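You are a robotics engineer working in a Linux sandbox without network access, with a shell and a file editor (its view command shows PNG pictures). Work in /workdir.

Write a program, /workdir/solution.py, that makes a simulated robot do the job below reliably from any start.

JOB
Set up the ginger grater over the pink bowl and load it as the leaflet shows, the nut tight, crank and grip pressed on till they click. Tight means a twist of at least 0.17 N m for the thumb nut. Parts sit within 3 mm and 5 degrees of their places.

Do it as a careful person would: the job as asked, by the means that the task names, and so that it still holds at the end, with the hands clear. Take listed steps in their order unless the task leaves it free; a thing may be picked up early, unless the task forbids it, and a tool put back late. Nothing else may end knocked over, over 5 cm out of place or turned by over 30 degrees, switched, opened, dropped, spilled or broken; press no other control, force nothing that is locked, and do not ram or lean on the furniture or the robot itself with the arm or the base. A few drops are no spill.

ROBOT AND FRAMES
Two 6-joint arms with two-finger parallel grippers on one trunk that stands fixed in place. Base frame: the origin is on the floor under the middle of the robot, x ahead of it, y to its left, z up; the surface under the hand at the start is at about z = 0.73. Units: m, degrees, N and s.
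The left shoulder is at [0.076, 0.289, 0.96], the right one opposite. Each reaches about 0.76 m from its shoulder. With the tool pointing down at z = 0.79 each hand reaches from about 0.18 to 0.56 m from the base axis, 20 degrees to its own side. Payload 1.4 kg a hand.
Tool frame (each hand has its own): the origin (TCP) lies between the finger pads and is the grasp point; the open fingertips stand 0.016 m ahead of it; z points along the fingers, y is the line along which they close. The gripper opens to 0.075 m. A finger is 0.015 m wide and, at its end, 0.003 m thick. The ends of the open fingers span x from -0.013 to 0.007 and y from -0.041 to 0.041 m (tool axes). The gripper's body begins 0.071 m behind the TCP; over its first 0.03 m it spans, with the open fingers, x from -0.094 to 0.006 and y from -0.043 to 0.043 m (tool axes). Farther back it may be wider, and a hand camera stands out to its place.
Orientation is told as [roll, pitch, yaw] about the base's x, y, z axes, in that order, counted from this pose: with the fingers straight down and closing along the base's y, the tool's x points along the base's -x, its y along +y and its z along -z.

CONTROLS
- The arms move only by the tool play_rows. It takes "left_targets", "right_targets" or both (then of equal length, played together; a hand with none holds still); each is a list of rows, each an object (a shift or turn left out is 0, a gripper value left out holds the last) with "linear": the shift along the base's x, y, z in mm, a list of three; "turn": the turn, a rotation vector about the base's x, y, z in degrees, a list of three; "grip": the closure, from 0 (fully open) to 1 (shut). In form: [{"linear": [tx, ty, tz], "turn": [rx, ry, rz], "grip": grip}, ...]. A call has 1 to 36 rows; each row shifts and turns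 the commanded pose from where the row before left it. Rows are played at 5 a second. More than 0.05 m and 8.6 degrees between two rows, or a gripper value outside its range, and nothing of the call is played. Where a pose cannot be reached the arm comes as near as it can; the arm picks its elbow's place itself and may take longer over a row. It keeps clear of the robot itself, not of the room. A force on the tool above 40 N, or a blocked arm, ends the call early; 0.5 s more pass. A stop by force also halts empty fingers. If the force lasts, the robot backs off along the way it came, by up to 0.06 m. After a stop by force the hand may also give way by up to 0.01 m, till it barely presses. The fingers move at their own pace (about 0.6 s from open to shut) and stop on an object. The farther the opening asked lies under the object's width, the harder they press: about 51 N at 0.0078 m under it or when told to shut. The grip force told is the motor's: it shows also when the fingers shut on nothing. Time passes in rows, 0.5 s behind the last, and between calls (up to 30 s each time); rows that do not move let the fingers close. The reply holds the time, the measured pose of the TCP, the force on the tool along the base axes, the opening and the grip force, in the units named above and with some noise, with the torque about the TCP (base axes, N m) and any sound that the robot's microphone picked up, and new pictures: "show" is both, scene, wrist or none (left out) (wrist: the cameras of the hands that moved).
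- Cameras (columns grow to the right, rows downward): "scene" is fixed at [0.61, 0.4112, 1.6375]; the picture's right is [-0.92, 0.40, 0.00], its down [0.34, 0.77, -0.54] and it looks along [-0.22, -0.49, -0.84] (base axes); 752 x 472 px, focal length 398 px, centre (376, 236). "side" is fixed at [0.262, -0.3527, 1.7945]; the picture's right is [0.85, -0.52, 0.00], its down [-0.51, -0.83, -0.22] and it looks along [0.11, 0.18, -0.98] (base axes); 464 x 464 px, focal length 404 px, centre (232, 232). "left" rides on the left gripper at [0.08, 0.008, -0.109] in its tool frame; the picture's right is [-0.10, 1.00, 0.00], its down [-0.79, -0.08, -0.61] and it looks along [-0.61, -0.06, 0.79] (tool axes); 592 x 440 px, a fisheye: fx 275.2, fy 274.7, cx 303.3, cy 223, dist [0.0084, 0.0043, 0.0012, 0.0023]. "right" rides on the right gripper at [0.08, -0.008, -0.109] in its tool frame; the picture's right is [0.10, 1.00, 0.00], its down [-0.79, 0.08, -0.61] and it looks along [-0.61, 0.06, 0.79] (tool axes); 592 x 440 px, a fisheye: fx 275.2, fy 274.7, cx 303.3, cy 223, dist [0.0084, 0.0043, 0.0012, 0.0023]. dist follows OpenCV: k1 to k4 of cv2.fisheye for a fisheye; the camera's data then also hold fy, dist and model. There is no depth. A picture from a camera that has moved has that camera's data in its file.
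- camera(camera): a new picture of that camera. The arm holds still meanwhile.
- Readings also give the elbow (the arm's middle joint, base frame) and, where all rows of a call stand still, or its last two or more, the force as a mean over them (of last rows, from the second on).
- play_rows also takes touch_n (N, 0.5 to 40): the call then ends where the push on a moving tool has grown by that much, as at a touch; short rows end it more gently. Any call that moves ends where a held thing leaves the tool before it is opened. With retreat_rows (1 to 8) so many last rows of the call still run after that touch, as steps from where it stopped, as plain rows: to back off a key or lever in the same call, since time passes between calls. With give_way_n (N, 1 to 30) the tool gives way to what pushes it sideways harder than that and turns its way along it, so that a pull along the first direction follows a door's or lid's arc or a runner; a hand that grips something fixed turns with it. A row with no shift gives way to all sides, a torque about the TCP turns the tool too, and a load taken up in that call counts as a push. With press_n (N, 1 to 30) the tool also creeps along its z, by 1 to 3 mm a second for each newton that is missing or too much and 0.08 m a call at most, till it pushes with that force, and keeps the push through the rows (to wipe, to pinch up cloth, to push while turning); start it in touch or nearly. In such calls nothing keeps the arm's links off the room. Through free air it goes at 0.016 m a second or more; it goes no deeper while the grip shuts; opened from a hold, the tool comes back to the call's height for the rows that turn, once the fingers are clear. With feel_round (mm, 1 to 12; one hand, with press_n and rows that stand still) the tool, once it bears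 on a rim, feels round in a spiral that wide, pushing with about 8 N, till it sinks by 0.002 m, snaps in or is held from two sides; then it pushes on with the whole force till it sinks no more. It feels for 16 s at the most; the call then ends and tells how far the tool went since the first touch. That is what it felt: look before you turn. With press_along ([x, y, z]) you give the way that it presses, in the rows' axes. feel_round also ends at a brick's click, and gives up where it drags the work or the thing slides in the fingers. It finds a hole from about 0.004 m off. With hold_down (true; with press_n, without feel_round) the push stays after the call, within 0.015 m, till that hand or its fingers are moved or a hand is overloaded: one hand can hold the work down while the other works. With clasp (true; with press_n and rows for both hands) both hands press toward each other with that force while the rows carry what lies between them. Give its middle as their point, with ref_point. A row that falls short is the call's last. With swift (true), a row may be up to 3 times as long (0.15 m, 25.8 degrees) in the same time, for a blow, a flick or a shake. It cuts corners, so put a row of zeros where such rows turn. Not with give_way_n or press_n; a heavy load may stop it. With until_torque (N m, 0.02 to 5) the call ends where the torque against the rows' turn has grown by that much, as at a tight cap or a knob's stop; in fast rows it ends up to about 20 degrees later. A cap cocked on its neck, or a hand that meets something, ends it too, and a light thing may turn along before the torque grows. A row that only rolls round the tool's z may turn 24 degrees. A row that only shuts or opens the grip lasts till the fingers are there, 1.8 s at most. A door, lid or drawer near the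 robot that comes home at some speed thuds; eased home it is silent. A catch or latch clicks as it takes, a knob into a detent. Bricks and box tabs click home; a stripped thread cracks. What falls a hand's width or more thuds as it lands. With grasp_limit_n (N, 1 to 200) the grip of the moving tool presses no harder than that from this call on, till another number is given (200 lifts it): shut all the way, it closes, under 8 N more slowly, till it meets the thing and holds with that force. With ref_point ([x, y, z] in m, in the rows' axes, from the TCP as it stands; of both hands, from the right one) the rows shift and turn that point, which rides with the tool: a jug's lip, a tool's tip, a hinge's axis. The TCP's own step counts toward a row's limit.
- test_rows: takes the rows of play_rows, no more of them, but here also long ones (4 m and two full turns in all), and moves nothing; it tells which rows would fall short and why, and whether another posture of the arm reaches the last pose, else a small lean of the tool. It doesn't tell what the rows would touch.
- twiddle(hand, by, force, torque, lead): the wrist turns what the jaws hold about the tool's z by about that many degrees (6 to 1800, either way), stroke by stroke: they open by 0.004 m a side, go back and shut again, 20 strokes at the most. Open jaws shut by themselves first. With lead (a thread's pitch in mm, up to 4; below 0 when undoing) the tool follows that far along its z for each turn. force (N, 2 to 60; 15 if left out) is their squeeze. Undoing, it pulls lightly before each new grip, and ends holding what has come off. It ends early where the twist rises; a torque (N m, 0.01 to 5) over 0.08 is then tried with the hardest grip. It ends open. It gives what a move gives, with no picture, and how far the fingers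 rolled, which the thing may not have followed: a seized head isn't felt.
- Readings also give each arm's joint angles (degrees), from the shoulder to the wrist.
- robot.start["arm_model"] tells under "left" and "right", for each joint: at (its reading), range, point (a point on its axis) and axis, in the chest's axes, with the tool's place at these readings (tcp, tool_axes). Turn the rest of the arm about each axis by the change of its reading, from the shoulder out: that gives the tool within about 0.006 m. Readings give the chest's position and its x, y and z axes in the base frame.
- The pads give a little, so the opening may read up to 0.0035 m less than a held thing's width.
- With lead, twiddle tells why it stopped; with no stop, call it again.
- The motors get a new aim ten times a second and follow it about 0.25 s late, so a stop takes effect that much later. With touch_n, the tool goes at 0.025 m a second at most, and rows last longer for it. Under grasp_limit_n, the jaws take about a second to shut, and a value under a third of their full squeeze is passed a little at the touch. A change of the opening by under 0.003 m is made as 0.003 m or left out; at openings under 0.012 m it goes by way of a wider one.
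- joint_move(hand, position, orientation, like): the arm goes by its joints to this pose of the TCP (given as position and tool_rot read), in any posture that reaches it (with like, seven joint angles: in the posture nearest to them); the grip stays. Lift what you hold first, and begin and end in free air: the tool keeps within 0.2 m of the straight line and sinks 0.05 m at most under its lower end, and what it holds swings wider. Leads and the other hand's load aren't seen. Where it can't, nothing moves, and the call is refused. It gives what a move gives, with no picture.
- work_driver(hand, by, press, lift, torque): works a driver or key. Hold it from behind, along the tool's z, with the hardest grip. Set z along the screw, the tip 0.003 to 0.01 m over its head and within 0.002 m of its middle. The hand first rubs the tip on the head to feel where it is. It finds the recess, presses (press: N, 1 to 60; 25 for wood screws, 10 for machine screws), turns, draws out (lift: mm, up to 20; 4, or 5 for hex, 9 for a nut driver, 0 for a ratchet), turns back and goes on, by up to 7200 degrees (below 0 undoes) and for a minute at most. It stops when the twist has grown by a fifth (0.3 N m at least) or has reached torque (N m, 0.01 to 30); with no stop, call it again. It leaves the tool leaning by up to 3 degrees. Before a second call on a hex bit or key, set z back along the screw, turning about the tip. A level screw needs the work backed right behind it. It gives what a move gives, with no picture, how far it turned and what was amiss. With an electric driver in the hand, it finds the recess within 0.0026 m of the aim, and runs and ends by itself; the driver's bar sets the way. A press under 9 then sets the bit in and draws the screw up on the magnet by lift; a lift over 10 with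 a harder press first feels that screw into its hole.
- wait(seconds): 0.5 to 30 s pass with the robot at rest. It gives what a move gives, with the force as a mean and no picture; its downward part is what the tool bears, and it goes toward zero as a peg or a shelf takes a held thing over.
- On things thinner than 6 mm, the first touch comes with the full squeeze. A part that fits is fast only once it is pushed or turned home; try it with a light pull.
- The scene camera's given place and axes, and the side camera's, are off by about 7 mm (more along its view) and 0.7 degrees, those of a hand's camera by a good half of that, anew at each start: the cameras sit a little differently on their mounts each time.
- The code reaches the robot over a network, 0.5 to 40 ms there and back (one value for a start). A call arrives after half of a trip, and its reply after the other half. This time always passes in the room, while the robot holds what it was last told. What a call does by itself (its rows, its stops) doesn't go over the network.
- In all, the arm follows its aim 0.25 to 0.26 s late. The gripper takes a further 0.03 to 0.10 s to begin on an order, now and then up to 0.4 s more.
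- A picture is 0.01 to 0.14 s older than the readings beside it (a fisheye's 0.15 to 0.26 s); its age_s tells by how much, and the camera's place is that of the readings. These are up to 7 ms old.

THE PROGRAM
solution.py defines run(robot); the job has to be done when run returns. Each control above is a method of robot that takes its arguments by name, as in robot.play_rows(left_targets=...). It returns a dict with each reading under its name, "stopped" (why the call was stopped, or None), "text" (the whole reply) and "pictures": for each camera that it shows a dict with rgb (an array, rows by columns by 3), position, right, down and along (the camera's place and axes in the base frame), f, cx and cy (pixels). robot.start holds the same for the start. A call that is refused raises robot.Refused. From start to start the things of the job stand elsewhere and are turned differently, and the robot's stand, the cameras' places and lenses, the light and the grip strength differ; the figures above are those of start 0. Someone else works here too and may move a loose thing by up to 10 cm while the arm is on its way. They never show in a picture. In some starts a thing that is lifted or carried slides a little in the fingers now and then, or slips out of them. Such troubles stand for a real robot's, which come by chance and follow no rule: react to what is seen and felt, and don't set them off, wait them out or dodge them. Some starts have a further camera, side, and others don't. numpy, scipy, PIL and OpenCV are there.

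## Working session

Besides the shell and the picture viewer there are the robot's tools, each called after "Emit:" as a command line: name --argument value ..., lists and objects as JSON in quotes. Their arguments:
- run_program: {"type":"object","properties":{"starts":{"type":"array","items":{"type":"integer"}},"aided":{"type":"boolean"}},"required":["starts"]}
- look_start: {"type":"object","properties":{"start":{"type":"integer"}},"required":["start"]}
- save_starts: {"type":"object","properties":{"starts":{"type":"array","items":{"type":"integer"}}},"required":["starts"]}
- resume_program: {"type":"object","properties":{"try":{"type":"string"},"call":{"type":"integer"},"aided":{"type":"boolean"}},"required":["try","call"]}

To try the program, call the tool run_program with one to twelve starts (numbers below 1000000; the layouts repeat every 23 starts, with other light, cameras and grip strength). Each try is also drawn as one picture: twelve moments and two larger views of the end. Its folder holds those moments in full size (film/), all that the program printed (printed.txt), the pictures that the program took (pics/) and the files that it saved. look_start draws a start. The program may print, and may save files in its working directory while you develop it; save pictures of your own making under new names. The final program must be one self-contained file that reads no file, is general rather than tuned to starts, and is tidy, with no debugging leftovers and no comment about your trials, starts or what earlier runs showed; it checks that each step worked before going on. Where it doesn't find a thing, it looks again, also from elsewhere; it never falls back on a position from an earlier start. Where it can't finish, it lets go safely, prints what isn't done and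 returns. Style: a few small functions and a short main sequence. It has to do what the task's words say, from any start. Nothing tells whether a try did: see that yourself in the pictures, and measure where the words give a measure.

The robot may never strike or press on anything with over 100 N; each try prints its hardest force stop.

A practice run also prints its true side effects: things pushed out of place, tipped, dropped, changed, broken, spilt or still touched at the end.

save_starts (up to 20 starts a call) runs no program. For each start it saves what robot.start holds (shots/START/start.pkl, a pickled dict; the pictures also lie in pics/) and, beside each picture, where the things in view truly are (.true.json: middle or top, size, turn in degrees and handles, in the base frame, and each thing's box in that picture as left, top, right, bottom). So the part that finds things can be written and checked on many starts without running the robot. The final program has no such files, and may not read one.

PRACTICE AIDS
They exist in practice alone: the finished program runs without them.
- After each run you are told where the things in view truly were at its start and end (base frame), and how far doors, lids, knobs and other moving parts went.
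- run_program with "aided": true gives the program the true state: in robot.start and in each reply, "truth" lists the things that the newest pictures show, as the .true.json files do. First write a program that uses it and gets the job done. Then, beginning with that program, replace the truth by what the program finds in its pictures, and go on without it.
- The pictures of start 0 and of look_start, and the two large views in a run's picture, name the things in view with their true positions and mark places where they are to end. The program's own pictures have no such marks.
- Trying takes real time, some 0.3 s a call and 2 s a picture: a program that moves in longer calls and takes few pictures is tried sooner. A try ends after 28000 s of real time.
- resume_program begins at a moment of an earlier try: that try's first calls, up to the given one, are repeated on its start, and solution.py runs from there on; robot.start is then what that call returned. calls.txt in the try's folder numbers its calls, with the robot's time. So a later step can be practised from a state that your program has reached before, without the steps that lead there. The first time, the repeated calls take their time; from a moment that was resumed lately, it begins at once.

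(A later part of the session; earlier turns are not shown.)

```bash
cd /workdir; for r in 112:1060 115:960 118:944; do s=${r%:*}; n=${r#*:}; ./S 057_start$s $((n-22)) $n | tail -n +2 | cut -c1-90|tail -7; (cd dev; python3 t_mv.py 057_start$s $((n-5)) $n | sed 's/  */ /g'); done
```

```text
1049 slid 5.80 of 15 F 2.55
1057 !! play_rows None heard: snap
1060 LAG [-2.9 -4.3 0.5]
1060 SETBACK the right hand met something
1060 SNAP 7 cpu 463.63 t 1694.10
1060 STEP grip
1060 > crank_angle _
1055 l [-31. 54. 80. 41. -62. -78.] d [ 7.2 -0.5 -0.8 -3.1 8.8 0.4] tcp [420. -34. 854.] [ 61. 42.5 -18.1] 1684.7
1055 r [ 0. 27. 139. -27. 63. 70.] d [-1.5 0.8 2.6 6.5 -0.1 -1.6] tcp [ 355. -141. 857.] [-23.7 -8.2 -18.4] 1684.7
1056 l [-32. 54. 80. 42. -63. -78.] d [ 8.1 -0.5 -0.9 -3.6 9.9 0.3] tcp [419. -35. 854.] [ 68.5 46.6 -20.8] 1686.0
1056 r [ 0. 27. 139. -28. 63. 70.] d [-1.8 0.8 3. 7.5 -0.1 -1.9] tcp [ 355. -141. 857.] [-26.7 -9.8 -21.4] 1686.0
1057 l [-33. 54. 80. 42. -64. -78.] d [ 9. -0.5 -1.1 -3.8 11. 0.4] tcp [418. -35. 854.] [ 75.9 50.4 -23.1] 1687.3
1057 r [ 1. 27. 138. -29. 63. 70.] d [-2. 1.1 3.4 7.9 -0.1 -2.3] tcp [ 356. -140. 857.] [-29.5 -11.1 -24.9] 1687.3
1058 r [ -2. 28. 142. -20. 63. 67.] d [ 0.5 -0.1 0.4 -0.8 -0.6 1. ] tcp [ 355. -142. 856.] [-0.7 2.1 -0.8] 1691.8
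1058 l [-24. 54. 79. 38. -54. -78.] d [ 1.1 -0.2 -0.1 0. 1.3 0.4] tcp [424. -30. 853.] [ 7.5 7.7 -2. ] 1691.8
1059 r [ -9. 25. 144. -8. 66. 55.] d [ 0.9 -0.1 -0. -1.3 -0.8 1.5] tcp [ 335. -171. 857.] [ 2.2 3.5 -0.6] 1693.3
1060 r [ -8. 25. 144. -10. 65. 56.] d [ 0.5 -0.2 0.2 -1.2 -0.2 1.4] tcp [ 337. -169. 858.] [1.1 2.2 0.9] 1694.1
 949 miss [-0.5 -1.2 0.1 -0.4 -0.1 -0.1]
 949 > let_go right drum
 952 miss [0.7 -1.2 2.9 -0.9 0. -0.1]
 954 > press_crank right crank
 960 LAG [4.3 2.7 -2.6]
 960 SETBACK the right hand met something
 960 > press_crank right crank
956 r [-17. 34. 90. 62. 35. 55.] d [-0.2 0.4 -1.1 0.7 -0.3 -0.6] tcp [ 443. -291. 906.] [ 1.5 -2.3 1. ] 1325.0
957 r [-15. 54. 106. 63. 72. 73.] d [-0.8 0.2 -1. 1.8 -0.6 -1.5] tcp [ 403. -220. 854.] [ 1.2 -4.9 1.6] 1327.9
959 r [-11. 52. 109. 53. 75. 83.] d [-0.6 0.9 -1.5 2.8 -0.5 -2.2] tcp [ 405. -197. 852.] [ 1.3 -3.5 -0.4] 1330.5
960 r [-12. 53. 108. 56. 74. 81.] d [-0.3 0. -0.8 1.9 0. -1.4] tcp [ 407. -199. 855.] [ 1.6 -2.1 3.4] 1331.2
 933 miss [0.8 -1.7 -0.1 -0.1 0.3 0.2]
 933 > let_go right drum
 936 miss [0.7 -1.5 1.9 -0.7 0.1 0.2]
 938 > press_crank right crank
 944 LAG [5. 2.7 -0.4]
 944 SETBACK the right hand met something
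 944 > press_crank right crank
940 r [-26. 1. 134. 23. 42. 38.] d [ 0. 0. -0.8 1.7 -0.5 -0.3] tcp [ 363. -302. 914.] [-1.1 -0.3 1.2] 1266.3
941 r [-28. 31. 141. 7. 71. 50.] d [-0.1 -0.1 -1. 2.7 -0.4 -1.7] tcp [ 334. -254. 854.] [ 0.4 -1.2 1.3] 1268.4
943 r [-23. 30. 144. -6. 71. 63.] d [-0.4 0.1 -1.4 4.3 -0.1 -2.3] tcp [ 343. -237. 857.] [-0.3 -1.9 0.8] 1270.8
944 r [-23. 30. 143. -1. 71. 61.] d [-0.3 -0. -0.4 2.2 -0. -0.9] tcp [ 342. -238. 858.] [-1.3 -0.7 0.6] 1271.5
```

```bash
cd /workdir/dev; cp -r ../src ../old/src_057; python3 t_mv.py 057_start113 726 726; cat sub.py; sed -n '/^_miss/,$p' hooks.py | head -60; grep -n "look(\|watch(" ../src/*.py fake.py md.py | grep -v "close_look" | cut -c1-140
```

```text
726 r [-7. 61. 27. 59.  2. 56.] d [-0.1  4.2 -7.9  4.7 -0.2  0.1] tcp [ 664. -336.  937.] [ 0.1 -1.8 -3.6] 1042.5
import glob
def sub(f,a,b):
    f=glob.glob(f'/workdir/src/{f}*')[0] if f[0].isdigit() else '/workdir/dev/'+f
    s=open(f).read(); assert s.count(a)==1,(f,s.count(a),a); open(f,'w').write(s.replace(a,b))
def redef(f,name,code):
    import re
    f=glob.glob(f'/workdir/src/{f}*')[0]; s=open(f).read()
    m=re.search(r'^(def|class) '+name+r'\b.*?\n\n\n',s,re.S|re.M); assert m,name
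    open(f,'w').write(s[:m.start()]+(code.strip('\n')+'\n\n\n' if code.strip() else '')+s[m.end():])
_miss=Seat.miss.fget
def _lmiss(s):
    m=_miss(s)
    if getattr(_D,'mn',0)!=_D.n: log('miss',m)
    _D.mn=_D.n; return m
Seat.miss=property(_lmiss)
def wrench(a):
    T=links(a.side,a.read)[-1]; J=np.kron(np.eye(2),T[:3,:3])@joint_slopes(a.side,a.read); J[:3]=np.degrees(J[:3])
    return np.linalg.solve(J.T,STIFFNESS*(a.aim-a.read))/np.repeat([1,100],3)
_ease=ease
def ease(arm,aim,pace):
    try: _ease(arm,aim,pace)
    finally:
        if norm(arm.push)>4: log('LAG',arm.push)
../src/75_handle.py:33:def look(arm, *things):
../src/75_handle.py:66:            look(arm, thing)
../src/75_handle.py:82:    look(arm, thing)
../src/75_handle.py:108:    look(arm, thing)
../src/75_handle.py:150:    look(arm, thing)
../src/75_handle.py:199:def watch(seat, arms):
../src/75_handle.py:200:    return any([look(arm, seat.host, seat.thing) for arm in arms])
../src/75_handle.py:210:    watch(seat, [arm.other])
../src/75_handle.py:215:    watch(seat, [arm])
../src/75_handle.py:217:    if not any(look(each, seat.host) for each in (arm.other, arm)):
../src/75_handle.py:230:                watch(seat, arm.world.arms)
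../src/75_handle.py:270:    if watch(seat, arms):
../src/75_handle.py:276:            if watch(seat, [arm]):
../src/77_nut.py:60:            look(arm, seat.host)
../src/78_crank.py:34:        look(arm, world.housing, crank)
```

```bash
cd /workdir/dev; cat > /tmp/e.py <<'E'
import sys; sys.path.insert(0,'/workdir/dev')
from sub import *
sub('50','STATES, SEEN = 6 * 26, 0.55','STATES, SEEN, GLIMPSED = 6 * 26, 0.55, 0.4')
sub('60','''    def shun(self):''','''    @property
    def lag(self):
        return norm((self.links(self.aim - self.sag(self.read))[-1] - self.pose)[:3, 3])

    def shun(self):''')
sub('60','if norm(arm.push) > 8:','if norm(arm.push) > 8 and arm.lag > 5:')
sub('60','''            arm.aim = arm.read
''','''            arm.aim = arm.read + arm.sag(arm.read) * ("blocked" in reply["text"])
''')
sub('65','if abs(arm.read - joints).max() > 5:','if abs(arm.read - joints).max() > 5 and arm.lag > 10:')
sub('75','''    """Takes a picture, and tells whether it shows the last of the things."""''','''    """Takes a picture, and tells how well it shows the last of the things."""''')
sub('75','return [observe(view, thing).score > SEEN for thing in things][-1]','return [observe(view, thing).score for thing in things][-1]')
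sub('75','return any([look(arm, seat.host, seat.thing) for arm in arms])','return max(look(arm, seat.host, seat.thing) for arm in arms)')
sub('75','if not any(look(each, seat.host) for each in (arm.other, arm)):','if all(look(each, seat.host) < (GLIMPSED if seat.host.fitted else SEEN) for each in (arm.other, arm)):')
redef('75','insert','''
def insert(arm, seat):
    carry_to(arm, seat)
    enter(arm, seat, max(seat.depth - 7, 0))
    for push in (seat.push, 2):
        slide(arm, -seat.up, seat.miss[2] + 4, push)
        if seat.miss[2] < max(2.5, seat.depth / 8):
            break
        wobble(arm, seat)
    if seat.miss[2] > max(3, seat.depth / 5):
        arm.shun()
        slide(arm, seat.up, seat.clear - seat.miss[2], 15)
        raise Setback(f"the {seat.thing.name} sticks")
    let_go(arm, seat.host)
    confirm(seat)
''')
redef('75','confirm','''
def confirm(seat):
    """Takes the thing as fitted, if a camera sees it so."""
    thing, arms = seat.thing, seat.thing.world.arms
    play = spread(0.6, 0.6, 4, 2, 2, 3) if seat.short else spread(0.4, 0.5)
    thing.put(seat.host, seat.place @ shift(z=np.clip(seat.miss[2], 0, seat.short)), play)
    seat.host.loosen(spread(0.5, 0.8) * seat.host.fitted)
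    score = watch(seat, arms)
    for arm in arms * 2:
        if score < SEEN and not arm.busy:
            with contextlib.suppress(Blocked):
                rest(arm.other)
                point_camera(arm, thing.middle, [thing], [unit(thing.middle - arm.camera.pose[:3, 3])])
                score = max(score, watch(seat, [arm]))
    if score < GLIMPSED:
        lose(thing)
        raise Setback(f"the {thing.name} is not seen in its place")
''')
sub('78','''GRIP_PLACE = shift(56, 0, 14)
''','''GRIP_PLACE = shift(56, 0, 14)
HUB_HIDDEN = np.where(CRANK.grasps[:, 0, 0] > 0, 20, 0)
CRANK_GRAZED = 10 * np.maximum(GRIP.grasps[:, 2, 2] + 0.42, 0)
''')
sub('78','''    hub_hidden = np.where(CRANK.grasps[:, 0, 0] > 0, 20, 0)
''','')
sub('78','handicap=hub_hidden','handicap=HUB_HIDDEN')
sub('78','16, short=8, arm=world.right)','16, short=8, handicap=CRANK_GRAZED, arm=world.right)')
sub('78','push=3, short=8, arm=arm)','push=3, short=8, handicap=CRANK_GRAZED, arm=arm)')
E
python3 /tmp/e.py; sed -n 1,200p fake.py | cut -c1-200 | tail -32; (time ./F 0 1 2 3 4 5 6 7) 2>&1 | cut -c1-230
```

```text
def _haul(a,moves,way):
    for m in moves[-1:]: drive({a:a.joints_for(shift(*m)@a.pose)})
def _twist(a,axis,angle,push,stride=8):
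    _o['twist'](a,axis,angle,0,stride); _D.tw=getattr(_D,'tw',0)+max(angle,0); return 1. if _D.tw>300 else 0.
_pc=press_crank
def _press(a,c): a.want=0; a.world.clicked=True; _pc(a,c)
_bg=best_grasp
def _best(a,th,kind,*p):
    if kind is GRIP_CLAMP: a.world.clicked=True
    return _bg(a,th,kind,*p)
def _angle(w):
    point_camera(w.right,w.crank.pose[:3,3],[w.crank],w.crank.pose[:3,:2].T,170)
    if not w.grip.fitted: return 0
    a=yaw_of(inv(w.crank.pose)@turn('y',90)); w.drum.place=w.drum.place@turn('z',-a); _D.ca=getattr(_D,'ca',0)+1
    return (28,-28,0)[(_D.ca-1)%3]
def _survey(w):
    for a in w.arms: rest(a)
G.update(play=_play,set_jaws=_jaws,take_hold=_take,inspect=_inspect,slide=_slide2,haul=_haul,twist=_twist,press_crank=_press,best_grasp=_best,crank_angle=_angle,survey=_survey,look=lambda *a:True,make
def one(i,seed=0):
    w=full(i); w.chance=np.random.default_rng(seed); _D.f=open(f'/tmp/fake{i}.txt','w'); _D.n=0; _D.tw=0; _D.ca=0; _D.depth=0; t0=time.time(); out=[]
    for name,step,arg in steps(w):
        log('STEP',name)
        for k in range(3):
            try: step(arg); break
            except Setback as e:
                out.append(f'{name}: {e}'); free_hands([w.right] if name in ("crank","grip") and w.crank.fitted else w.arms)
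        else: out.append('FAILED'); break
    L=open(f'/tmp/fake{i}.txt').read()
    print(i,'calls',_D.n,'drags',L.count('> drag'),'downs',L.count('> set_down'),'lim',L.count('LIMIT'),'site',w.base.pose[:2,3].round(),yaw_of(w.base.pose).round(),f'{time.time()-t0:.0f}s',list(dict.
    return w
if __name__=='__main__':
    for i in map(int,sys.argv[1:]): one(i,int(os.environ.get('SEED',0)))
1 calls 481 drags 2 downs 2 lim 0 site [373.  47.] -104.0 28s []
0 calls 548 drags 3 downs 5 lim 0 site [428. -39.] -101.0 47s []
2 calls 458 drags 4 downs 0 lim 0 site [352. -28.] -111.0 21s []
4 calls 500 drags 2 downs 3 lim 0 site [378.  24.] -109.0 37s []
3 calls 575 drags 5 downs 5 lim 0 site [438. -54.] -120.0 50s []
5 calls 464 drags 1 downs 2 lim 0 site [428.  60.] -93.0 26s []
6 calls 482 drags 3 downs 2 lim 0 site [376.  56.] -100.0 26s []
7 calls 483 drags 2 downs 2 lim 0 site [429.  23.] -101.0 31s []

real	2m26.759s
user	4m16.552s
sys	0m11.364s
```

```bash
cd /workdir/dev; ./F $(seq 8 22) | cut -c1-150 | awk '{print $1,$7,$NF}' | tr '\n' '|'; cat > t_grip.py <<'E'
from load import *
import re
for f in sorted(glob.glob(sys.argv[1])):
    L=[l for l in open(f) if '> pick' in l and ' grip ' in l]
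    t=[round(np.degrees(np.arccos(from_step(np.array(re.findall(r'-?[\d.]+',l.split('[')[1].split(']')[0]),float))[2,2]))) for l in L]
    print(re.findall(r'\d+',f)[-1],t,end=' ')
print()
E
echo; python3 t_grip.py '/tmp/fake*.txt'; python3 t_grip.py '/workdir/runs/05[57]*/log.txt'
```

```text
9 8 []|8 7 []|10 2 []|12 0 []|11 3 []|14 1 []|13 4 []|16 4 []|15 7 []|17 3 []|18 3 []|19 4 []|20 4 []|21 3 []|22 3 []|
0 [115] 1 [115] 10 [130] 11 [115] 12 [115] 13 [110, 105, 115] 14 [75, 115] 15 [55, 100] 16 [115] 17 [90, 115] 18 [115] 19 [115] 2 [115] 20 [130] 21 [115] 22 [100] 3 [80, 115] 4 [95, 115] 5 [120] 6 [115] 7 [115] 8 [110] 9 [115] 
100 [105] 101 [115] 102 [130] 103 [] 104 [105] 105 [110] 106 [80, 110] 107 [55, 105] 108 [100] 109 [90, 100] 110 [105] 111 [105] 112 [130] 113 [110] 114 [95, 135] 115 [110] 116 [105] 117 [100] 118 [80, 100] 119 [95, 105] 120 [115] 121 [100] 122 [110] 124 [110] 
```

```bash
cd /workdir/dev; python3 -c "
from sub import *
sub('78','10 * np.maximum(GRIP.grasps[:, 2, 2] + 0.42, 0)','100 * np.maximum(GRIP.grasps[:, 2, 2] + 0.42, 0) ** 2')"; ./F 15 22 8 13 | cut -c1-150;  python3 t_grip.py '/tmp/fake*.txt'; python3 build.py m; C=110 ../L 057_start112 0 75 | grep -i "crank\|SETB" | head -30
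```

```text
22 calls 536 drags 3 downs 4 lim 0 site [430. -48.] -115.0 39s []
15 calls 597 drags 1 downs 8 lim 0 site [425.  12.] -113.0 43s []
13 calls 530 drags 3 downs 4 lim 0 site [371. -30.] -109.0 30s []
8 calls 679 drags 9 downs 7 lim 0 site [433. -48.] -101.0 70s []
0 [115] 1 [115] 10 [130] 11 [115] 12 [115] 13 [110, 105, 115] 14 [75, 115] 15 [55, 85, 115] 16 [115] 17 [90, 115] 18 [115] 19 [115] 2 [115] 20 [130] 21 [115] 22 [90, 115] 3 [80, 115] 4 [95, 115] 5 [120] 6 [115] 7 [115] 8 [110] 9 [115] 
 4 > find base bowl drum housing column pusher crank ginger second_ginger nut grip hopper
 10 see l crank 0.70 33 d [5.6 -0.5 -0.1 -0.1 -0.3 -0.] sd 31.26
 10 see l crank 0.00 0 d [0. 0. 0. 0. 0. 0.] sd 31.40
 21 > inspect crank
 24 see l crank 0.37 25 d [-79.5 7.4 70.2 -0.6 -7. 0.] sd 31.16
 34 see l crank 0.78 28 d [-0.1 0.4 0. 0.1 0.1 -0.] sd 30.95
 34 > inspect crank
 36 see l crank 0.06 8 d [1.8 3.2 -3.5 0.5 0.4 0.6] sd 4.47
 45 see r crank 0.69 24 d [1.4 0.2 0.1 0. 0.2 0.] sd 30.93
 45 see r crank 0.61 22 d [0.6 0. -0.5 0. -0.7 0.] sd 30.90
 45 > inspect crank
 47 see r crank 0.20 21 d [-0.3 -0. 0.3 -0. 0. 0.] sd 1.88
 56 see l crank 0.70 27 d [0. -0. 0. 0.1 -1.1 0.] sd 31.02
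 56 > inspect crank
 58 see l crank 0.03 3 d [0.1 -0.2 0.4 -0.1 0.1 -0.] sd 3.97
 67 see r crank 0.00 0 d [0. 0. 0. 0. 0. 0.] sd 31.13
 67 see r crank 0.00 0 d [-0. 0. 0. 0. 0. 0.] sd 30.93
 69 SETBACK not found: crank
 72 > find base bowl drum housing column pusher crank ginger second_ginger nut grip hopper
```

```bash
cd /workdir/dev; C=110 ../L 057_start112 70 130 | grep -i "crank" | head -8; N=260 PAD=50 python3 show.py 057_start112 10:crank 24:crank 34:crank 36:crank 47:crank 58:crank 70-95:crank
```

```text
 72 > find base bowl drum housing column pusher crank ginger second_ginger nut grip hopper
 78 see l crank 0.61 24 d [1.7 0.3 0.9 -0.1 0.7 0.] sd 30.92
 87 see r crank 0.64 26 d [-0.1 -0.1 0.1 -0. 0. 0.] sd 30.90
 89 > inspect crank
 91 see r crank 0.80 74 d [0.6 0.2 -0. -0.4 -0. 0.] sd 31.05
 91 > inspect crank
 93 see r crank 0.37 26 d [0.1 -0.1 1. -0. -0. 0.] sd 1.33
 100 see l crank 0.65 19 d [-0.9 -0.1 -0.6 0.1 -1.4 0.] sd 30.94
```

View /workdir/v/a.png

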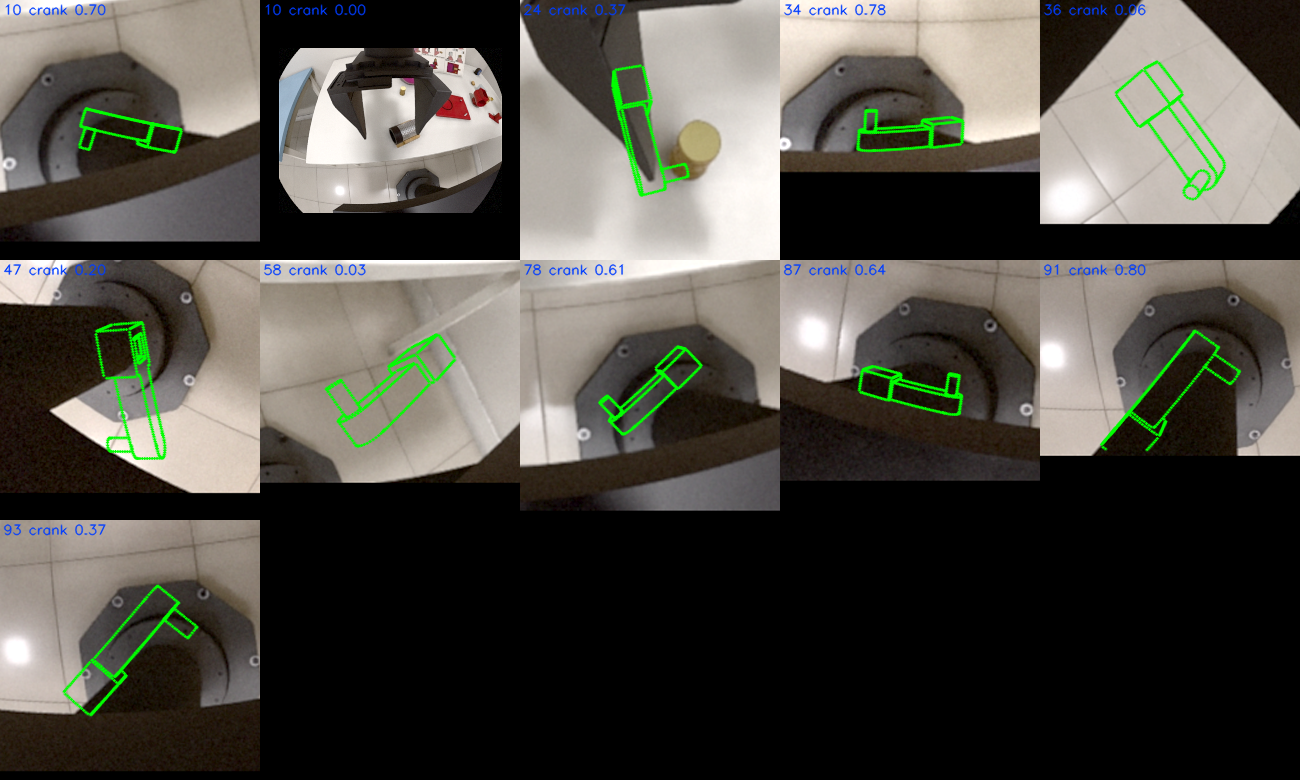

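```bash
cd /workdir/dev; C=110 ../L 057_start112 100 175 | grep -i "crank\|SNAP\|cran " | head -12; cat t_dbg.py; cat ../src/40_vision.py | sed -n 1,60p
```

```text
 100 see l crank 0.65 19 d [-0.9 -0.1 -0.6 0.1 -1.4 0.] sd 30.94
 100 > inspect crank
 102 see l crank 0.03 3 d [1.1 0.7 -0.4 0.1 -0. 0.2] sd 4.22
 107 see r crank 0.69 8 d [1.1 -0.1 -0.3 -0.1 -0.5 0.] sd 31.44
 107 > inspect crank
 109 see r crank 0.40 13 d [0.7 -0.5 0.9 -0.2 -2. 0.] sd 6.16
 113 see r crank 0.73 33 d [0.3 -0. -0.2 -0. -0.2 -0.] sd 30.88
 131 see r crank 0.78 39 d [-0.1 -0. -0. 0. 0. 0.] sd 30.95
 131 base 29.7/3.09 bowl 19.5/10.79 drum 22.1/13.47 hous 22.5/1.94 colu 20.3/5.29 push 18.6/15.70 cran 1.4/0.1
 131 SNAP 0 cpu 215.70 t 387.10
 158 > clear_away crank
 158 > fetch crank _
exec(open("/workdir/dev/t_plan.py").read().split("if __name__")[0])
import zlib,base64
def state(run,tag,n=None):
    d=glob.glob(f'../runs/{run}')[0]; R_=pickle.load(open(d+'/rec.pkl','rb')); w=world(int(d.split('start')[1])%23)
    globals()['photograph']=lambda a:a.lens
    restore(w,base64.b64encode(zlib.compress(R_[1][tag][1])))
    for m in R_[2] if n else []:
        if m[0]<=n: a=getattr(w,m[1]); a.aim,a.read=m[4],m[5]; a.correct(0)
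    return w,R_
def why(a,th,tool,width):
    w=a.world; j=a.joints_for(tool); c,r=arm_balls(a,j,width); out=[]
    for nm,pl in [('trunk',(TRUNK,EYE))]+[(t.name,(t.shape,t.pose)) for t in w.things if t is not th and t.known]:
        g=gap_to([pl],c[:,None],r); 
        if g.min()<8: out.append((nm,round(float(g.min()),1),at(inv(tool),c[g.argmin()]).round().tolist()))
    print(j.round(),'slack',slack(j).round(1),out,'fence',fence_gap(w,c,r).round())
def whynot(a,t,k=None,pose=None,n=3,spare=24):
    k=k or t.kind; tools=((t.pose if pose is None else pose)@k.folds)[:,None]@k.grasps
    j=a.joints_for(tools); ok=(slack(j)>2)&(tools[...,2,2]<.1); print('reach',ok.sum(),'sound',(ok&sound_grasps(k)).sum()); ok&=sound_grasps(k)
    if not ok.any(): return
    wd=opening(np.broadcast_to(k.widths,ok.shape)[ok],spare); g=elbow_room(a,t,j[ok],wd)
    for b in np.argsort(-g)[:n]: print('  gap',g[b].round(1),wd[b],tools[ok][b][2,:3].round(2),end=' '); why(a,t,tools[ok][b],wd[b])
# ---------------------------------------------------------------- fitting shapes to pictures

def ramp(values, none, full):
    return np.clip((values - none) / (full - none), 0, 1)


def tints_of(rgb):
    """How much each pixel is of each tint (1 is plainly so), taking the bright parts of the picture for white."""
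    coarse = rgb[::8, ::8].reshape(-1, 3).astype(np.float32)
    white = np.median(coarse[coarse.sum(1) >= np.percentile(coarse.sum(1), 65)], 0) + 0.1
    hue, depth, light = cv2.split(cv2.cvtColor(cv2.GaussianBlur(rgb / white, (0, 0), 0.7), cv2.COLOR_RGB2HSV))
    hues = [3 * ramp(abs(wrap(hue - middle)), 22, 13) * ramp(depth, least, least + 0.5) * ramp(light, 0.04, 0.12)
            for middle, least in ((1, 0.2), (-40, 0.2), (43, 0.12 + 0.2 * ramp(light, 0.8, 0.3)))]
    red, green, blue = cv2.split(cv2.GaussianBlur(rgb / white, (0, 0), 1.5))
    glass = 2 * ramp((green + blue) / (2 * red + 0.01), 1.0, 1.08) * ramp(light, 0.2, 0.35)
    return np.array([np.ones_like(hue), *hues, 2 * ramp(light, 0.5, 0), glass])


class View:
    """One picture, with its lens and the frame of its camera."""
    numbers = itertools.count()

    def __init__(self, picture, camera):
        self.rgb, self.tints, self.camera, self.number = picture["rgb"], tints_of(picture["rgb"]), camera, next(View.numbers)
        self.focal = np.array([picture["f"], picture.get("fy", picture["f"])])
        self.centre = np.array([picture["cx"], picture["cy"]]) - 0.5
        self.bend = np.r_[picture["dist"][::-1], 1] if picture.get("model") == "fisheye" else None
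        self.size = np.array(self.rgb.shape[1::-1])
        mix = np.array([[0.5, 0.6, 0.4], [1.3, -1.3, 0], [0.7, 0.7, -1.4]], np.float32)
        self.tones = cv2.transform(self.rgb.astype(np.float32), mix)
        self.grain = float(np.median(norm(self.tones - cv2.blur(self.tones, (3, 3)))[:200, 150:450]))

    def project(self, points):
        """Pixels of points that are given in the camera's frame."""
        if self.bend is None:
            return points[..., :2] / np.maximum(points[..., 2:], 1e-6) * self.focal + self.centre
        off = norm(points[..., :2]) + 1e-9
        angle = np.minimum(np.arctan2(off, points[..., 2]), 1.6)
        return points[..., :2] * (angle * np.polyval(self.bend, angle ** 2) / off)[..., None] * self.focal + self.centre

    def rays(self, pixels):
        flat = (np.asarray(pixels, float) - self.centre) / self.focal
        if self.bend is None:
            return unit(np.concatenate([flat, np.ones_like(flat[..., :1])], -1))
        angle = bent = norm(flat)
        for _ in range(4):
            angle = bent / np.polyval(self.bend, angle ** 2)
        return np.concatenate([unit(flat) * np.sin(angle)[..., None], np.cos(angle)[..., None]], -1)

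    def shows(self, pixels, margin=4):
        inside = ((pixels > margin) & (pixels < self.size - 1 - margin)).all(-1)
        return inside if self.bend is None else inside & (norm(pixels - self.centre) < 305 - margin)


def sample(image, pixels):
    pixels = pixels.astype(np.float32)
    return cv2.remap(image, pixels[..., 0], pixels[..., 1], cv2.INTER_LINEAR, borderMode=cv2.BORDER_REPLICATE)


def visible_lines(view, group, pose, blockers=()):
```

```bash
cd /workdir/dev; N=330 PAD=60 python3 show.py 057_start112 113:crank 131:crank 159-163:crank
```

```text
(no output)
```

View /workdir/v/a.png

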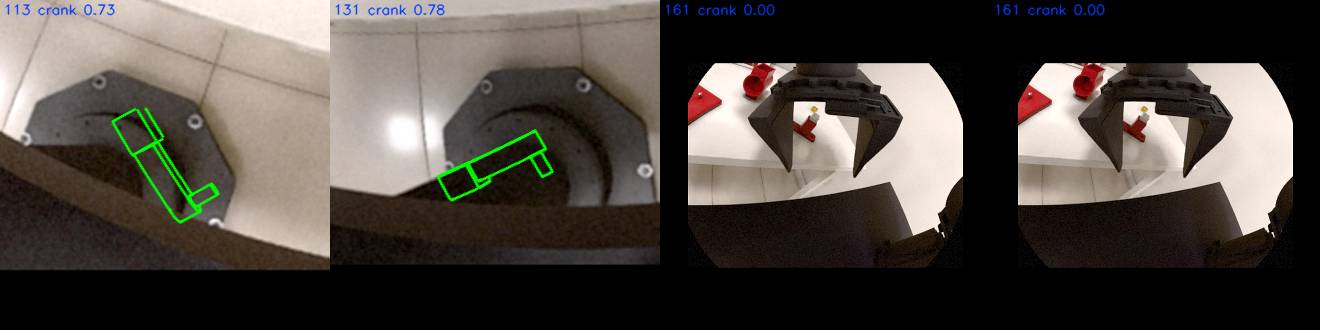

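```bash
cd /workdir/dev; C=110 ../L 057_start112 159 330 | grep -i "crank" | head -24; cat t_x.py | head -30; ls t_*.py | tr '\n' ' '; grep -n "sighted" hooks.py
```

```text
 161 see r crank 0.00 0 d [-0. 0. 0. 0. 0. 0.] sd 30.97
 161 see r crank 0.00 0 d [0. 0. 0. 0. 0. 0.] sd 30.97
 161 > find crank
 161 > inspect crank
 164 see r crank 0.12 16 d [-4.4 0.4 37. -0. -0.4 -0.] sd 30.97
 184 see r crank 0.76 38 d [-0.8 -0.1 -0. -0.1 0.1 0.] sd 30.87
 184 see r crank 0.69 31 d [0.2 -0.1 0.1 0. 0. 0.] sd 30.87
 184 > inspect crank
 186 see r crank 0.00 0 d [0. 0. 0. 0. 0. 0.] sd 30.86
 186 see r crank 0.00 0 d [0. 0. 0. 0. 0. 0.] sd 30.86
 186 see r crank 0.00 0 d [0. 0. 0. 0. 0. 0.] sd 30.86
 186 > inspect crank
 189 see r crank 0.09 9 d [-31.2 -2.8 8.5 -0.2 1.7 0.] sd 30.87
 209 see l crank 0.88 51 d [-0.1 -1. -1.1 -0. 0.2 -0.1] sd 30.89
 209 see l crank 0.87 50 d [-0.1 -1. -1. -0. 0.1 -0.1] sd 1.27
 209 > rake crank
 212 see l crank 0.78 103 d [0.6 0.3 -0.9 0.6 -0.3 -0.4] sd 3.43
 226 > inspect crank
 228 see l crank 0.86 113 d [0.1 -0.2 0.1 0.3 0.1 -0.] sd 30.91
 228 see l crank 0.85 113 d [0. -0.1 -0. 0.2 0. 0.] sd 0.77
 228 see l crank 0.85 113 d [0. -0.1 -0. 0.1 0. 0.] sd 0.64
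 228 see l crank 0.85 113 d [0. -0.1 0. 0.1 0. 0.] sd 0.56
 228 > find crank
 228 > inspect crank
exec(open('t_dbg.py').read())
w,R_=state(sys.argv[1],sys.argv[2]); t=getattr(w,sys.argv[3]); print(t.middle.round(),t.pose[2,:3].round(2),t.known,t.fallen,lifting_cost(t))
for a in w.arms: whynot(a,t)
print(hindrance(t),[(o.name,round(lifting_cost(o),1),round(lifting_cost(t,o),1)) for o in w.loose if o not in (t,w.base) and norm(o.middle-t.middle)<200])
t_15.py t_8.py t_aa.py t_aa2.py t_arc.py t_b3.py t_body.py t_body2.py t_cl.py t_col.py t_dbg.py t_dbg2.py t_dbg3.py t_drag.py t_drop.py t_drop2.py t_drops.py t_fall.py t_fall2.py t_find.py t_fit.py t_gin.py t_gin2.py t_gin3.py t_gp.py t_grip.py t_lay.py t_lost.py t_lost2.py t_mv.py t_plan.py t_push.py t_rel.py t_rk.py t_scan.py t_short.py t_site.py t_twin.py t_w.py t_why.py t_why2.py t_why3.py t_x.py 
```

```bash
cd /workdir/dev; cat > /tmp/x.py <<'E'
import sys; sys.path.insert(0,'/workdir/dev')
from show import *
d=glob.glob('/workdir/runs/057_start112')[0]; rec=pickle.load(open(d+'/rec.pkl','rb'))[0]
ks=sorted({(r['k'],r['n'],r['cam']) for r in rec if r['n']<20 or r['n']==209})
print(ks)
ims=[]
for k,n,c in [ks[0],ks[1],ks[3],ks[-1]]:
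    p=picture(d,k,c); v=View(p,None); im=p['rgb'].copy()
    for t,o in patches(v):
        if t==DARK: cv2.polylines(im,[o.astype(np.int32)],True,(0,255,0),1)
    ims.append(im)
cv2.imwrite('/workdir/v/a.png',np.vstack([np.hstack(ims[:2]),np.hstack(ims[2:])])[...,::-1])
E
python3 /tmp/x.py; cat t_scan.py | head -40; cat t_find.py | head -30
```

```text
[(3, 6, 'left'), (4, 8, 'left'), (5, 10, 'left'), (6, 12, 'left'), (7, 15, 'right'), (8, 17, 'right'), (9, 19, 'right'), (87, 209, 'left')]
"""t_scan.py run k... : sightings in saved pictures"""
exec(open("t_plan.py").read().split("if __name__")[0])
d=glob.glob('/workdir/runs/'+sys.argv[1]+'*')[0]; w=world(int(d.split('start')[1])%23)
fs=sorted((f for f in glob.glob(d+'/pics/*.png') if '/000_' not in f),key=lambda f:int(f.split('/')[-1].split('_')[0]))
for k in sys.argv[2:]:
    f=fs[int(k)]; p=json.load(open(f[:-4]+'.json')); p['rgb']=cv2.imread(f)[...,::-1].copy(); t0=time.time()
    C=np.eye(4); C[:3]=np.c_[p['right'],p['down'],p['along'],np.array(p['position'])*1000]; c=R(); c.pose=C; v=View(p,c); o=[]
    for tint,outline in patches(v):
        S=[s for K in dict.fromkeys(t.kind for t in w.loose if t.shape.tint==tint) for s in sightings(v,outline,K) if s[0]>.33]
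        if S:
            q,K,P,_=max(S,key=lambda s:s[0]); e,t=min(((norm(t.middle-at(P,K.shape.middle)),t) for t in w.things if t.kind is K),key=lambda x:x[0])
            o.append(f"{t.name[:4]}{'!' if e>40 else ''} {q:.2f}")
    print(k,round(time.time()-t0,1),' '.join(o))
exec(open("t_plan.py").read().split("if __name__")[0])
import layouts
for s in (0,3,8,9,12,15):
    P=[p for p in pics(f'010_start{s}') if p['cam'] in('left','right')]
    r=R(); r.start=pickle.load(open(f'../shots/{s}/start.pkl','rb')); r.start['truth']=layouts.truth(s); _D.truth={}; w=World(_Spy(r)); t0=time.time()
    for p in P:
        a=getattr(w,p['cam']); w.reply=p['read']; [b.follow() for b in w.arms]; v=View(p,a.camera)
        if not hasattr(a,'lens'): calibrate_camera.__globals__['photograph']=lambda a:v; calibrate_camera(a)
        scan(v)
    o=[]
    for t in w.things:
        ts=_D.truth.get(_NAMES[t.name])
        if t is w.cradle: continue
        if not ts or not t.known: o.append(f'{t.name[:4]} {t.known:.2f} ?'); continue
        G=min((true_pose(t,u) for u in ts),key=lambda G:norm(G[:3,3]-t.pose[:3,3]))
        o.append(f"{t.name[:4]} {t.known:.2f} {norm(at(G,t.shape.middle)-t.middle):.0f}/{min(norm(to_step(inv(G)@t.pose@f)[3:]) for f in t.kind.folds):.0f}")
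    print(s,round(time.time()-t0),' | '.join(o))
```

View /workdir/v/a.png

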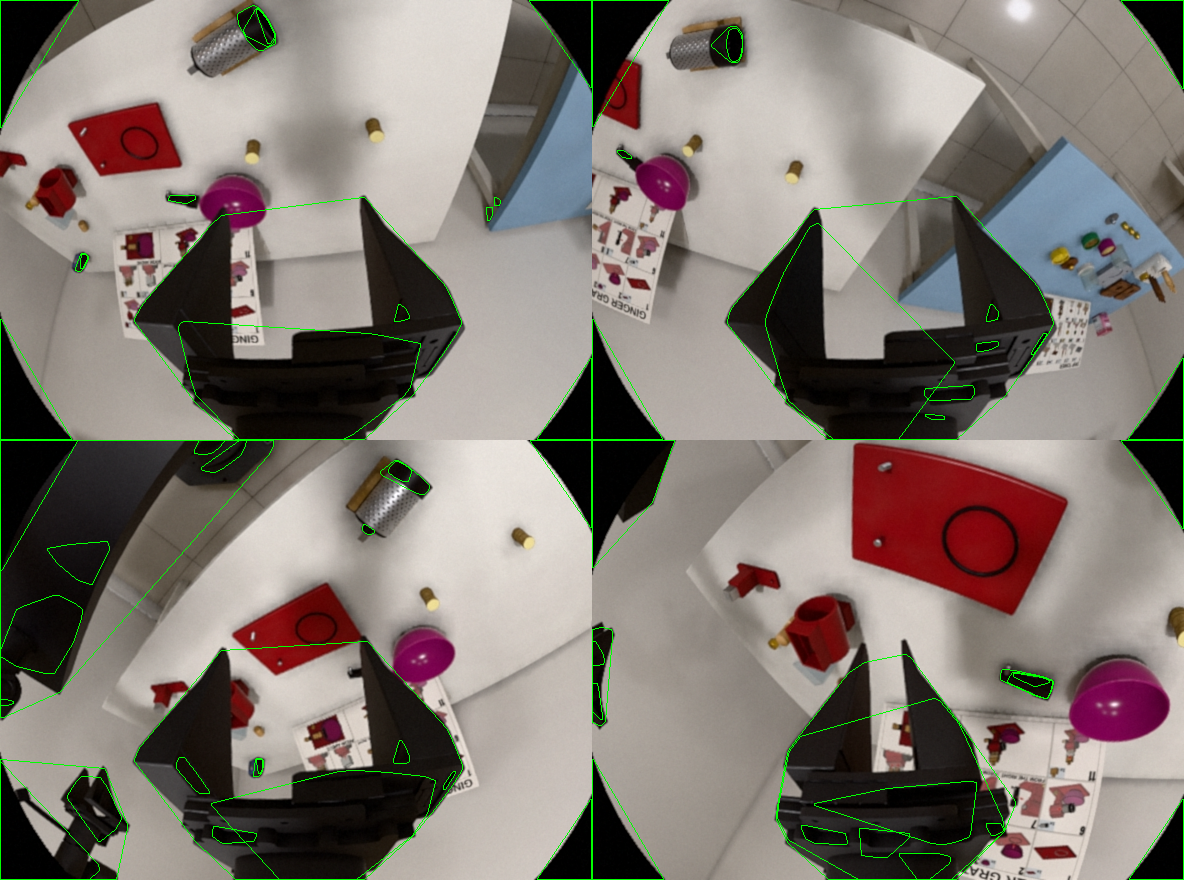

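```bash
cd /workdir/dev; sed -n 1,22p t_plan.py | cut -c1-220; cat > t_sight.py <<'E'
"""t_sight.py run thing upto : why a thing is (not) sighted"""
exec(open("t_plan.py").read().split("if __name__")[0])
from show import picture
d=glob.glob('/workdir/runs/'+sys.argv[1]+'*')[0]; w=world(int(d.split('start')[1])%23); th=getattr(w,sys.argv[2]); w.table=w.table[:0]
print(th.middle)
for k in range(3,int(sys.argv[3])):
    p=picture(d,k,None); C=np.eye(4); C[:3]=np.c_[p['right'],p['down'],p['along'],np.array(p['position'])*1000]; c=R(); c.pose=C; c.world=w; v=View(p,c)
    px=v.project(at(inv(C),th.middle))
    if not v.shows(px): continue
    o=[]
    for tint,outline in patches(v):
        if tint==th.shape.tint and norm(centre_of(outline)-px)<35:
            patch=th.shape.patches[0]; ray,middle=v.rays(centre_of(outline)),(patch.max(0)+patch.min(0))/2
            poses=[lay_on_ray(th,C,ray,turn('z',yaw)@rest,middle) for rest in th.rests for yaw in range(0,360,15)]
            al=[likeness(v,patch,inv(C)@q,outline) for q in poses]
            S=sightings(v,outline,th,patch)
            o.append(f"a{cv2.contourArea(outline):.0f} like {max(al):.2f} q {max([s[0] for s in S],default=0):.2f} at {poses[0][:2,3].round()}")
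    print(k,px.round(),'dist',round(norm(th.middle-C[:3,3])),'slope',unit(th.middle-C[:3,3])[2].round(2),o)
E
python3 t_sight.py 057_start112 crank 32
```

```text
exec(open("/workdir/dev/load.py").read())
import layouts
_RESUME=None
exec(open('hooks.py').read()); _D.f=open('/dev/null','w')
class R: Refused=Exception
def world(i):
    r=R(); r.start=pickle.load(open(f'../shots/{i}/start.pkl','rb')); r.start['truth']=layouts.truth(i); _D.truth={}
    w=World(_Spy(r)); from_truth(w)
    for a in w.arms: a.lens=View(r.start['pictures'][a.side],a.camera)
    return w
if __name__=='__main__':
    w=world(14)
    for t in w.things:
        if len(t.kind.grasps):
            t0=time.time(); c=[grasp_costs(a,t,[t.pose],(0,0,35)) for a in w.arms]
            print(t.name,len(t.kind.skin),sound_grasps(t.kind).reshape(-1,36).sum(1),[(np.isfinite(x).sum(),x.min().round(1)) for x in c],round(time.time()-t0,2))
    t0=time.time(); j=viewpoint(w.left,w.column.middle,[w.column],[(0,0,1)]); print(j,time.time()-t0); print(route(w.left,j),time.time()-t0)
    # truth conventions
    P=pics('005*')
    for name,i in (('crank',14),('grip',22),('drum',38)):
        p=P[i]; w=world(6); a=getattr(w,p['cam']); w.reply=p['read']; [b.follow() for b in w.arms]; th=getattr(w,name); v=View(p,a.camera)
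        for k,rest_ in enumerate(th.kind.rests):
[644.    18.   740.64]
3 [174. 189.] dist 587 slope -0.61 ['a171 like 0.47 q 0.00 at [651.  31.]']
4 [ 24. 139.] dist 688 slope -0.53 ['a68 like 0.28 q 0.00 at [654.  43.]']
5 [168. 351.] dist 582 slope -0.56 []
6 [358. 230.] dist 583 slope -0.63 []
7 [446. 191.] dist 606 slope -0.59 []
8 [581. 132.] dist 713 slope -0.51 []
9 [437. 350.] dist 609 slope -0.53 []
10 [246. 245.] dist 599 slope -0.61 []
12 [412. 219.] dist 501 slope -0.19 ['a113 like 0.46 q 0.00 at [604.  -7.]']
13 [103. 153.] dist 607 slope -0.57 ['a174 like 0.49 q 0.00 at [660.  28.]', 'a48 like 0.17 q 0.00 at [657.  23.]']
15 [106. 300.] dist 607 slope -0.52 []
17 [293. 211.] dist 581 slope -0.61 ['a192 like 0.47 q 0.00 at [640.  38.]']
18 [376. 186.] dist 587 slope -0.59 []
19 [540. 154.] dist 672 slope -0.53 []
20 [374. 353.] dist 597 slope -0.54 ['a771 like 0.60 q 0.00 at [553.  57.]']
22 [186. 210.] dist 605 slope -0.59 ['a392 like 0.63 q 0.00 at [617. 107.]']
23 [231. 215.] dist 566 slope -0.65 []
24 [ 65. 176.] dist 644 slope -0.59 []
25 [229. 389.] dist 558 slope -0.59 []
26 [321. 337.] dist 556 slope -0.26 ['a60756 like 0.01 q 0.00 at [552.  22.]', 'a55378 like 0.01 q 0.00 at [589.  -1.]']
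27 [420. 234.] dist 597 slope -0.63 ['a120 like 0.33 q 0.00 at [630.  57.]']
28 [492. 189.] dist 642 slope -0.57 []
30 [499. 320.] dist 626 slope -0.52 []
31 [310. 267.] dist 599 slope -0.63 []
```

```bash
cd /workdir/dev; cat > t_dark.py <<'E'
"""t_dark.py variant : true and false dark sightings in the overview pictures"""
exec(open("t_plan.py").read().split("if __name__")[0])
from show import picture
import collections
def dark_patches(view,levels):
    found, coloured = [], cv2.dilate(view.tints[[RED, PINK]].max(0), np.ones((3, 3)))
    for level,close in levels:
        mask = view.tints[DARK] > level + coloured
        mask = cv2.morphologyEx(mask.astype(np.uint8), cv2.MORPH_OPEN, np.ones((3, 3)))
        mask = cv2.morphologyEx(mask, cv2.MORPH_CLOSE, np.ones((close,close)))
        for edge in cv2.findContours(mask, cv2.RETR_EXTERNAL, cv2.CHAIN_APPROX_NONE)[0]:
            outline = cv2.convexHull(edge)[:, 0].astype(np.float32)
            area, centre = cv2.contourArea(outline), centre_of(outline)
            if area < 40: continue
            if (sample(coloured, edge + 3 * unit(edge - centre)) > 0.5).mean() < 0.25:
                m=np.zeros(mask.shape,np.uint8); cv2.fillConvexPoly(m,outline.astype(np.int32),1)
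                ring=cv2.dilate(m,np.ones((11,11)))>cv2.dilate(m,np.ones((7,7)))
                found.append((level,outline,(view.tints[DARK][ring]>0.5).mean() if ring.any() else 1,(sample(view.tints[DARK], edge + 5 * unit(edge - centre)) > 0.5).mean()))
    return found
out=[]
for d in sorted(glob.glob('/workdir/runs/'+sys.argv[1]+'*')):
    s=int(d.split('start')[1]); w=world(s%23); w.table=w.table[:0]
    for k in range(3,11):
        p=picture(d,k,None); C=np.eye(4); C[:3]=np.c_[p['right'],p['down'],p['along'],np.array(p['position'])*1000]; c=R(); c.pose=C; c.world=w; v=View(p,c)
        for level,outline,ring,ring2 in dark_patches(v,((0.4,1),(0.9,9),(1.3,9),(1.6,9))):
            S=[x for t in (w.drum,w.crank) for patch in t.shape.patches for x in sightings(v,outline,t,patch)]
            if S:
                q,K,P,_=max(S,key=lambda s:s[0]); t=w.drum if K is DRUM else w.crank; spot=at(P,K.shape.middle)
                out.append((s,k,level,t.name,q,norm(t.middle-spot),ring,ring2,spot,C[:3,3]))
pickle.dump(out,open(f'/tmp/dark{sys.argv[1]}.pkl','wb'))
E
export OMP_NUM_THREADS=1 OPENBLAS_NUM_THREADS=1; time (python3 t_dark.py 055 & python3 t_dark.py 057; wait)
cat > /tmp/x.py <<'E'
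import pickle,numpy as np
np.set_printoptions(precision=2,suppress=True,linewidth=200)
O=sum([pickle.load(open(f'/tmp/dark{r}.pkl','rb')) for r in ('055','057')],[])
S=sorted({o[0] for o in O})
for name in ('crank','drum'):
    for lv in (0.4,0.9,1.3,1.6):
        for true in (1,0):
            x=[o for o in O if o[3]==name and o[2]==lv and (o[5]<60)==true]
            if x: print(name,lv,'true' if true else 'FALSE',len(x),'q',np.percentile([o[4] for o in x],[10,50,90]),'ring',np.percentile([o[6] for o in x],[5,25,50,75,95]),np.percentile([o[7] for o in x],[5,25,50,75,95]))
    for lvs in ((0.9,1.3,1.6),(0.4,0.9,1.3,1.6)): print(name,lvs,[len({o[1] for o in O if o[0]==s and o[3]==name and o[2] in lvs and o[5]<60}) for s in S])
print([(o[0],o[2],o[3],round(o[4],2),round(o[6],1),o[8][:2].round().tolist()) for o in O if o[5]>60][:40])
E
python3 /tmp/x.py | sed 's/np.float64//g'
```

```text
crank 0.4 true 83 q [0.42 0.61 0.72] ring [0. 0. 0. 0. 0.] [0.   0.   0.01 0.03 0.11]
crank 0.4 FALSE 5 q [0.39 0.41 0.51] ring [0.   0.01 0.02 0.1  0.13] [0.02 0.03 0.05 0.07 0.2 ]
crank 0.9 true 75 q [0.42 0.58 0.69] ring [0.   0.   0.   0.   0.01] [0.   0.03 0.07 0.14 0.29]
crank 0.9 FALSE 1 q [0.37 0.37 0.37] ring [0. 0. 0. 0. 0.] [0.24 0.24 0.24 0.24 0.24]
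crank 1.3 true 56 q [0.4  0.53 0.65] ring [0.   0.   0.   0.01 0.1 ] [0.05 0.1  0.2  0.31 0.51]
crank 1.3 FALSE 26 q [0.35 0.43 0.49] ring [0.14 0.22 0.46 0.93 1.  ] [0.28 0.33 0.56 0.98 1.  ]
crank 1.6 true 13 q [0.38 0.51 0.62] ring [0.   0.03 0.11 0.15 0.56] [0.25 0.33 0.5  0.69 0.85]
crank 1.6 FALSE 54 q [0.38 0.44 0.5 ] ring [0.63 0.93 1.   1.   1.  ] [0.89 0.99 1.   1.   1.  ]
crank (0.9, 1.3, 1.6) [3, 2, 2, 3, 3, 4, 5, 3, 1, 2, 6, 5, 0, 3, 6, 6, 3, 3, 5, 1, 2, 4, 3, 2]
crank (0.4, 0.9, 1.3, 1.6) [3, 4, 2, 3, 3, 5, 5, 3, 1, 5, 6, 5, 1, 4, 6, 6, 3, 3, 5, 1, 2, 4, 3, 2]
drum 0.4 true 87 q [0.44 0.61 0.79] ring [0.   0.   0.   0.01 0.1 ] [0.   0.   0.05 0.14 0.31]
drum 0.4 FALSE 9 q [0.35 0.39 0.48] ring [0.   0.   0.   0.1  0.12] [0.01 0.03 0.23 0.25 0.3 ]
drum 0.9 true 95 q [0.49 0.66 0.79] ring [0.   0.01 0.04 0.09 0.22] [0.01 0.06 0.13 0.2  0.35]
drum 0.9 FALSE 3 q [0.36 0.37 0.52] ring [0.02 0.07 0.13 0.14 0.15] [0.1  0.17 0.26 0.27 0.28]
drum 1.3 true 83 q [0.48 0.64 0.72] ring [0.   0.05 0.12 0.17 0.32] [0.07 0.17 0.24 0.36 0.49]
drum 1.3 FALSE 5 q [0.35 0.42 0.45] ring [0.14 0.17 0.34 0.86 0.97] [0.3  0.31 0.49 0.91 0.98]
drum 1.6 true 35 q [0.37 0.49 0.64] ring [0.1  0.2  0.33 0.5  0.61] [0.22 0.32 0.47 0.61 0.77]
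drum 1.6 FALSE 23 q [0.36 0.41 0.51] ring [0.85 0.92 1.   1.   1.  ] [0.94 0.97 1.   1.   1.  ]
drum (0.9, 1.3, 1.6) [5, 4, 3, 3, 6, 4, 1, 4, 5, 3, 5, 2, 6, 4, 6, 5, 3, 3, 5, 3, 4, 4, 6, 6]
drum (0.4, 0.9, 1.3, 1.6) [5, 4, 4, 3, 6, 5, 1, 4, 5, 4, 5, 3, 6, 4, 6, 5, 3, 3, 5, 3, 4, 4, 6, 6]
[(100, 1.6, 'crank', (0.47), (1.0), [594.0, 462.0]), (100, 1.6, 'crank', (0.4), (1.0), [211.0, 209.0]), (100, 1.6, 'drum', (0.36), (1.0), [659.0, -269.0]), (100, 1.6, 'crank', (0.36), (0.9), [716.0, -500.0]), (100, 1.6, 'crank', (0.45), (0.5), [631.0, -551.0]), (100, 1.6, 'crank', (0.38), (1.0), [543.0, -109.0]), (100, 1.6, 'crank', (0.45), (1.0), [183.0, -242.0]), (100, 1.6, 'drum', (0.41), (0.9), [126.0, -216.0]), (101, 1.6, 'crank', (0.45), (1.0), [190.0, 195.0]), (101, 1.6, 'drum', (0.51), (1.0), [120.0, 110.0]), (101, 1.3, 'crank', (0.41), (0.4), [855.0, -430.0]), (101, 1.6, 'crank', (0.43), (1.0), [695.0, -253.0]), (101, 1.6, 'drum', (0.35), (1.0), [638.0, -171.0]), (101, 1.6, 'drum', (0.4), (0.9), [124.0, -216.0]), (101, 1.6, 'crank', (0.4), (1.0), [183.0, -234.0]), (101, 0.4, 'drum', (0.36), (0.0), [828.0, -441.0]), (101, 1.3, 'crank', (0.5), (0.8), [175.0, -140.0]), (102, 1.6, 'crank', (0.61), (0.8), [228.0, 217.0]), (102, 1.6, 'crank', (0.47), (1.0), [205.0, 80.0]), (102, 1.6, 'crank', (0.38), (0.6), [659.0, -599.0]), (102, 1.6, 'crank', (0.42), (1.0), [186.0, -216.0]), (103, 1.6, 'crank', (0.43), (1.0), [201.0, 208.0]), (103, 1.6, 'crank', (0.47), (0.9), [167.0, 170.0]), (103, 1.6, 'crank', (0.45), (1.0), [167.0, 100.0]), (103, 0.4, 'drum', (0.36), (0.0), [331.0, 259.0]), (103, 1.6, 'crank', (0.47), (1.0), [178.0, -220.0]), (103, 1.3, 'drum', (0.45), (0.2), [718.0, -551.0]), (103, 1.6, 'crank', (0.4), (0.2), [761.0, -527.0]), (104, 0.4, 'crank', (0.39), (0.1), [679.0, 650.0]),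 (104, 1.6, 'drum', (0.37), (1.0), [115.0, -307.0]), (104, 1.3, 'crank', (0.42), (0.3), [735.0, -580.0]), (104, 1.3, 'crank', (0.42), (1.0), [769.0, -130.0]), (105, 1.6, 'crank', (0.48), (0.7), [607.0, 567.0]), (105, 1.3, 'drum', (0.42), (0.9), [102.0, 84.0]), (105, 1.3, 'crank', (0.4), (0.1), [773.0, -576.0]), (105, 1.6, 'crank', (0.44), (1.0), [722.0, -241.0]), (105, 0.4, 'crank', (0.46), (0.1), [786.0, -567.0]), (105, 1.3, 'crank', (0.5), (0.1), [787.0, -567.0]), (106, 1.3, 'crank', (0.45), (0.5), [407.0, 413.0]), (106, 0.4, 'drum', (0.35), (0.1), [718.0, -513.0])]
real	5m42.442s
user	10m59.197s
sys	0m0.885s
```

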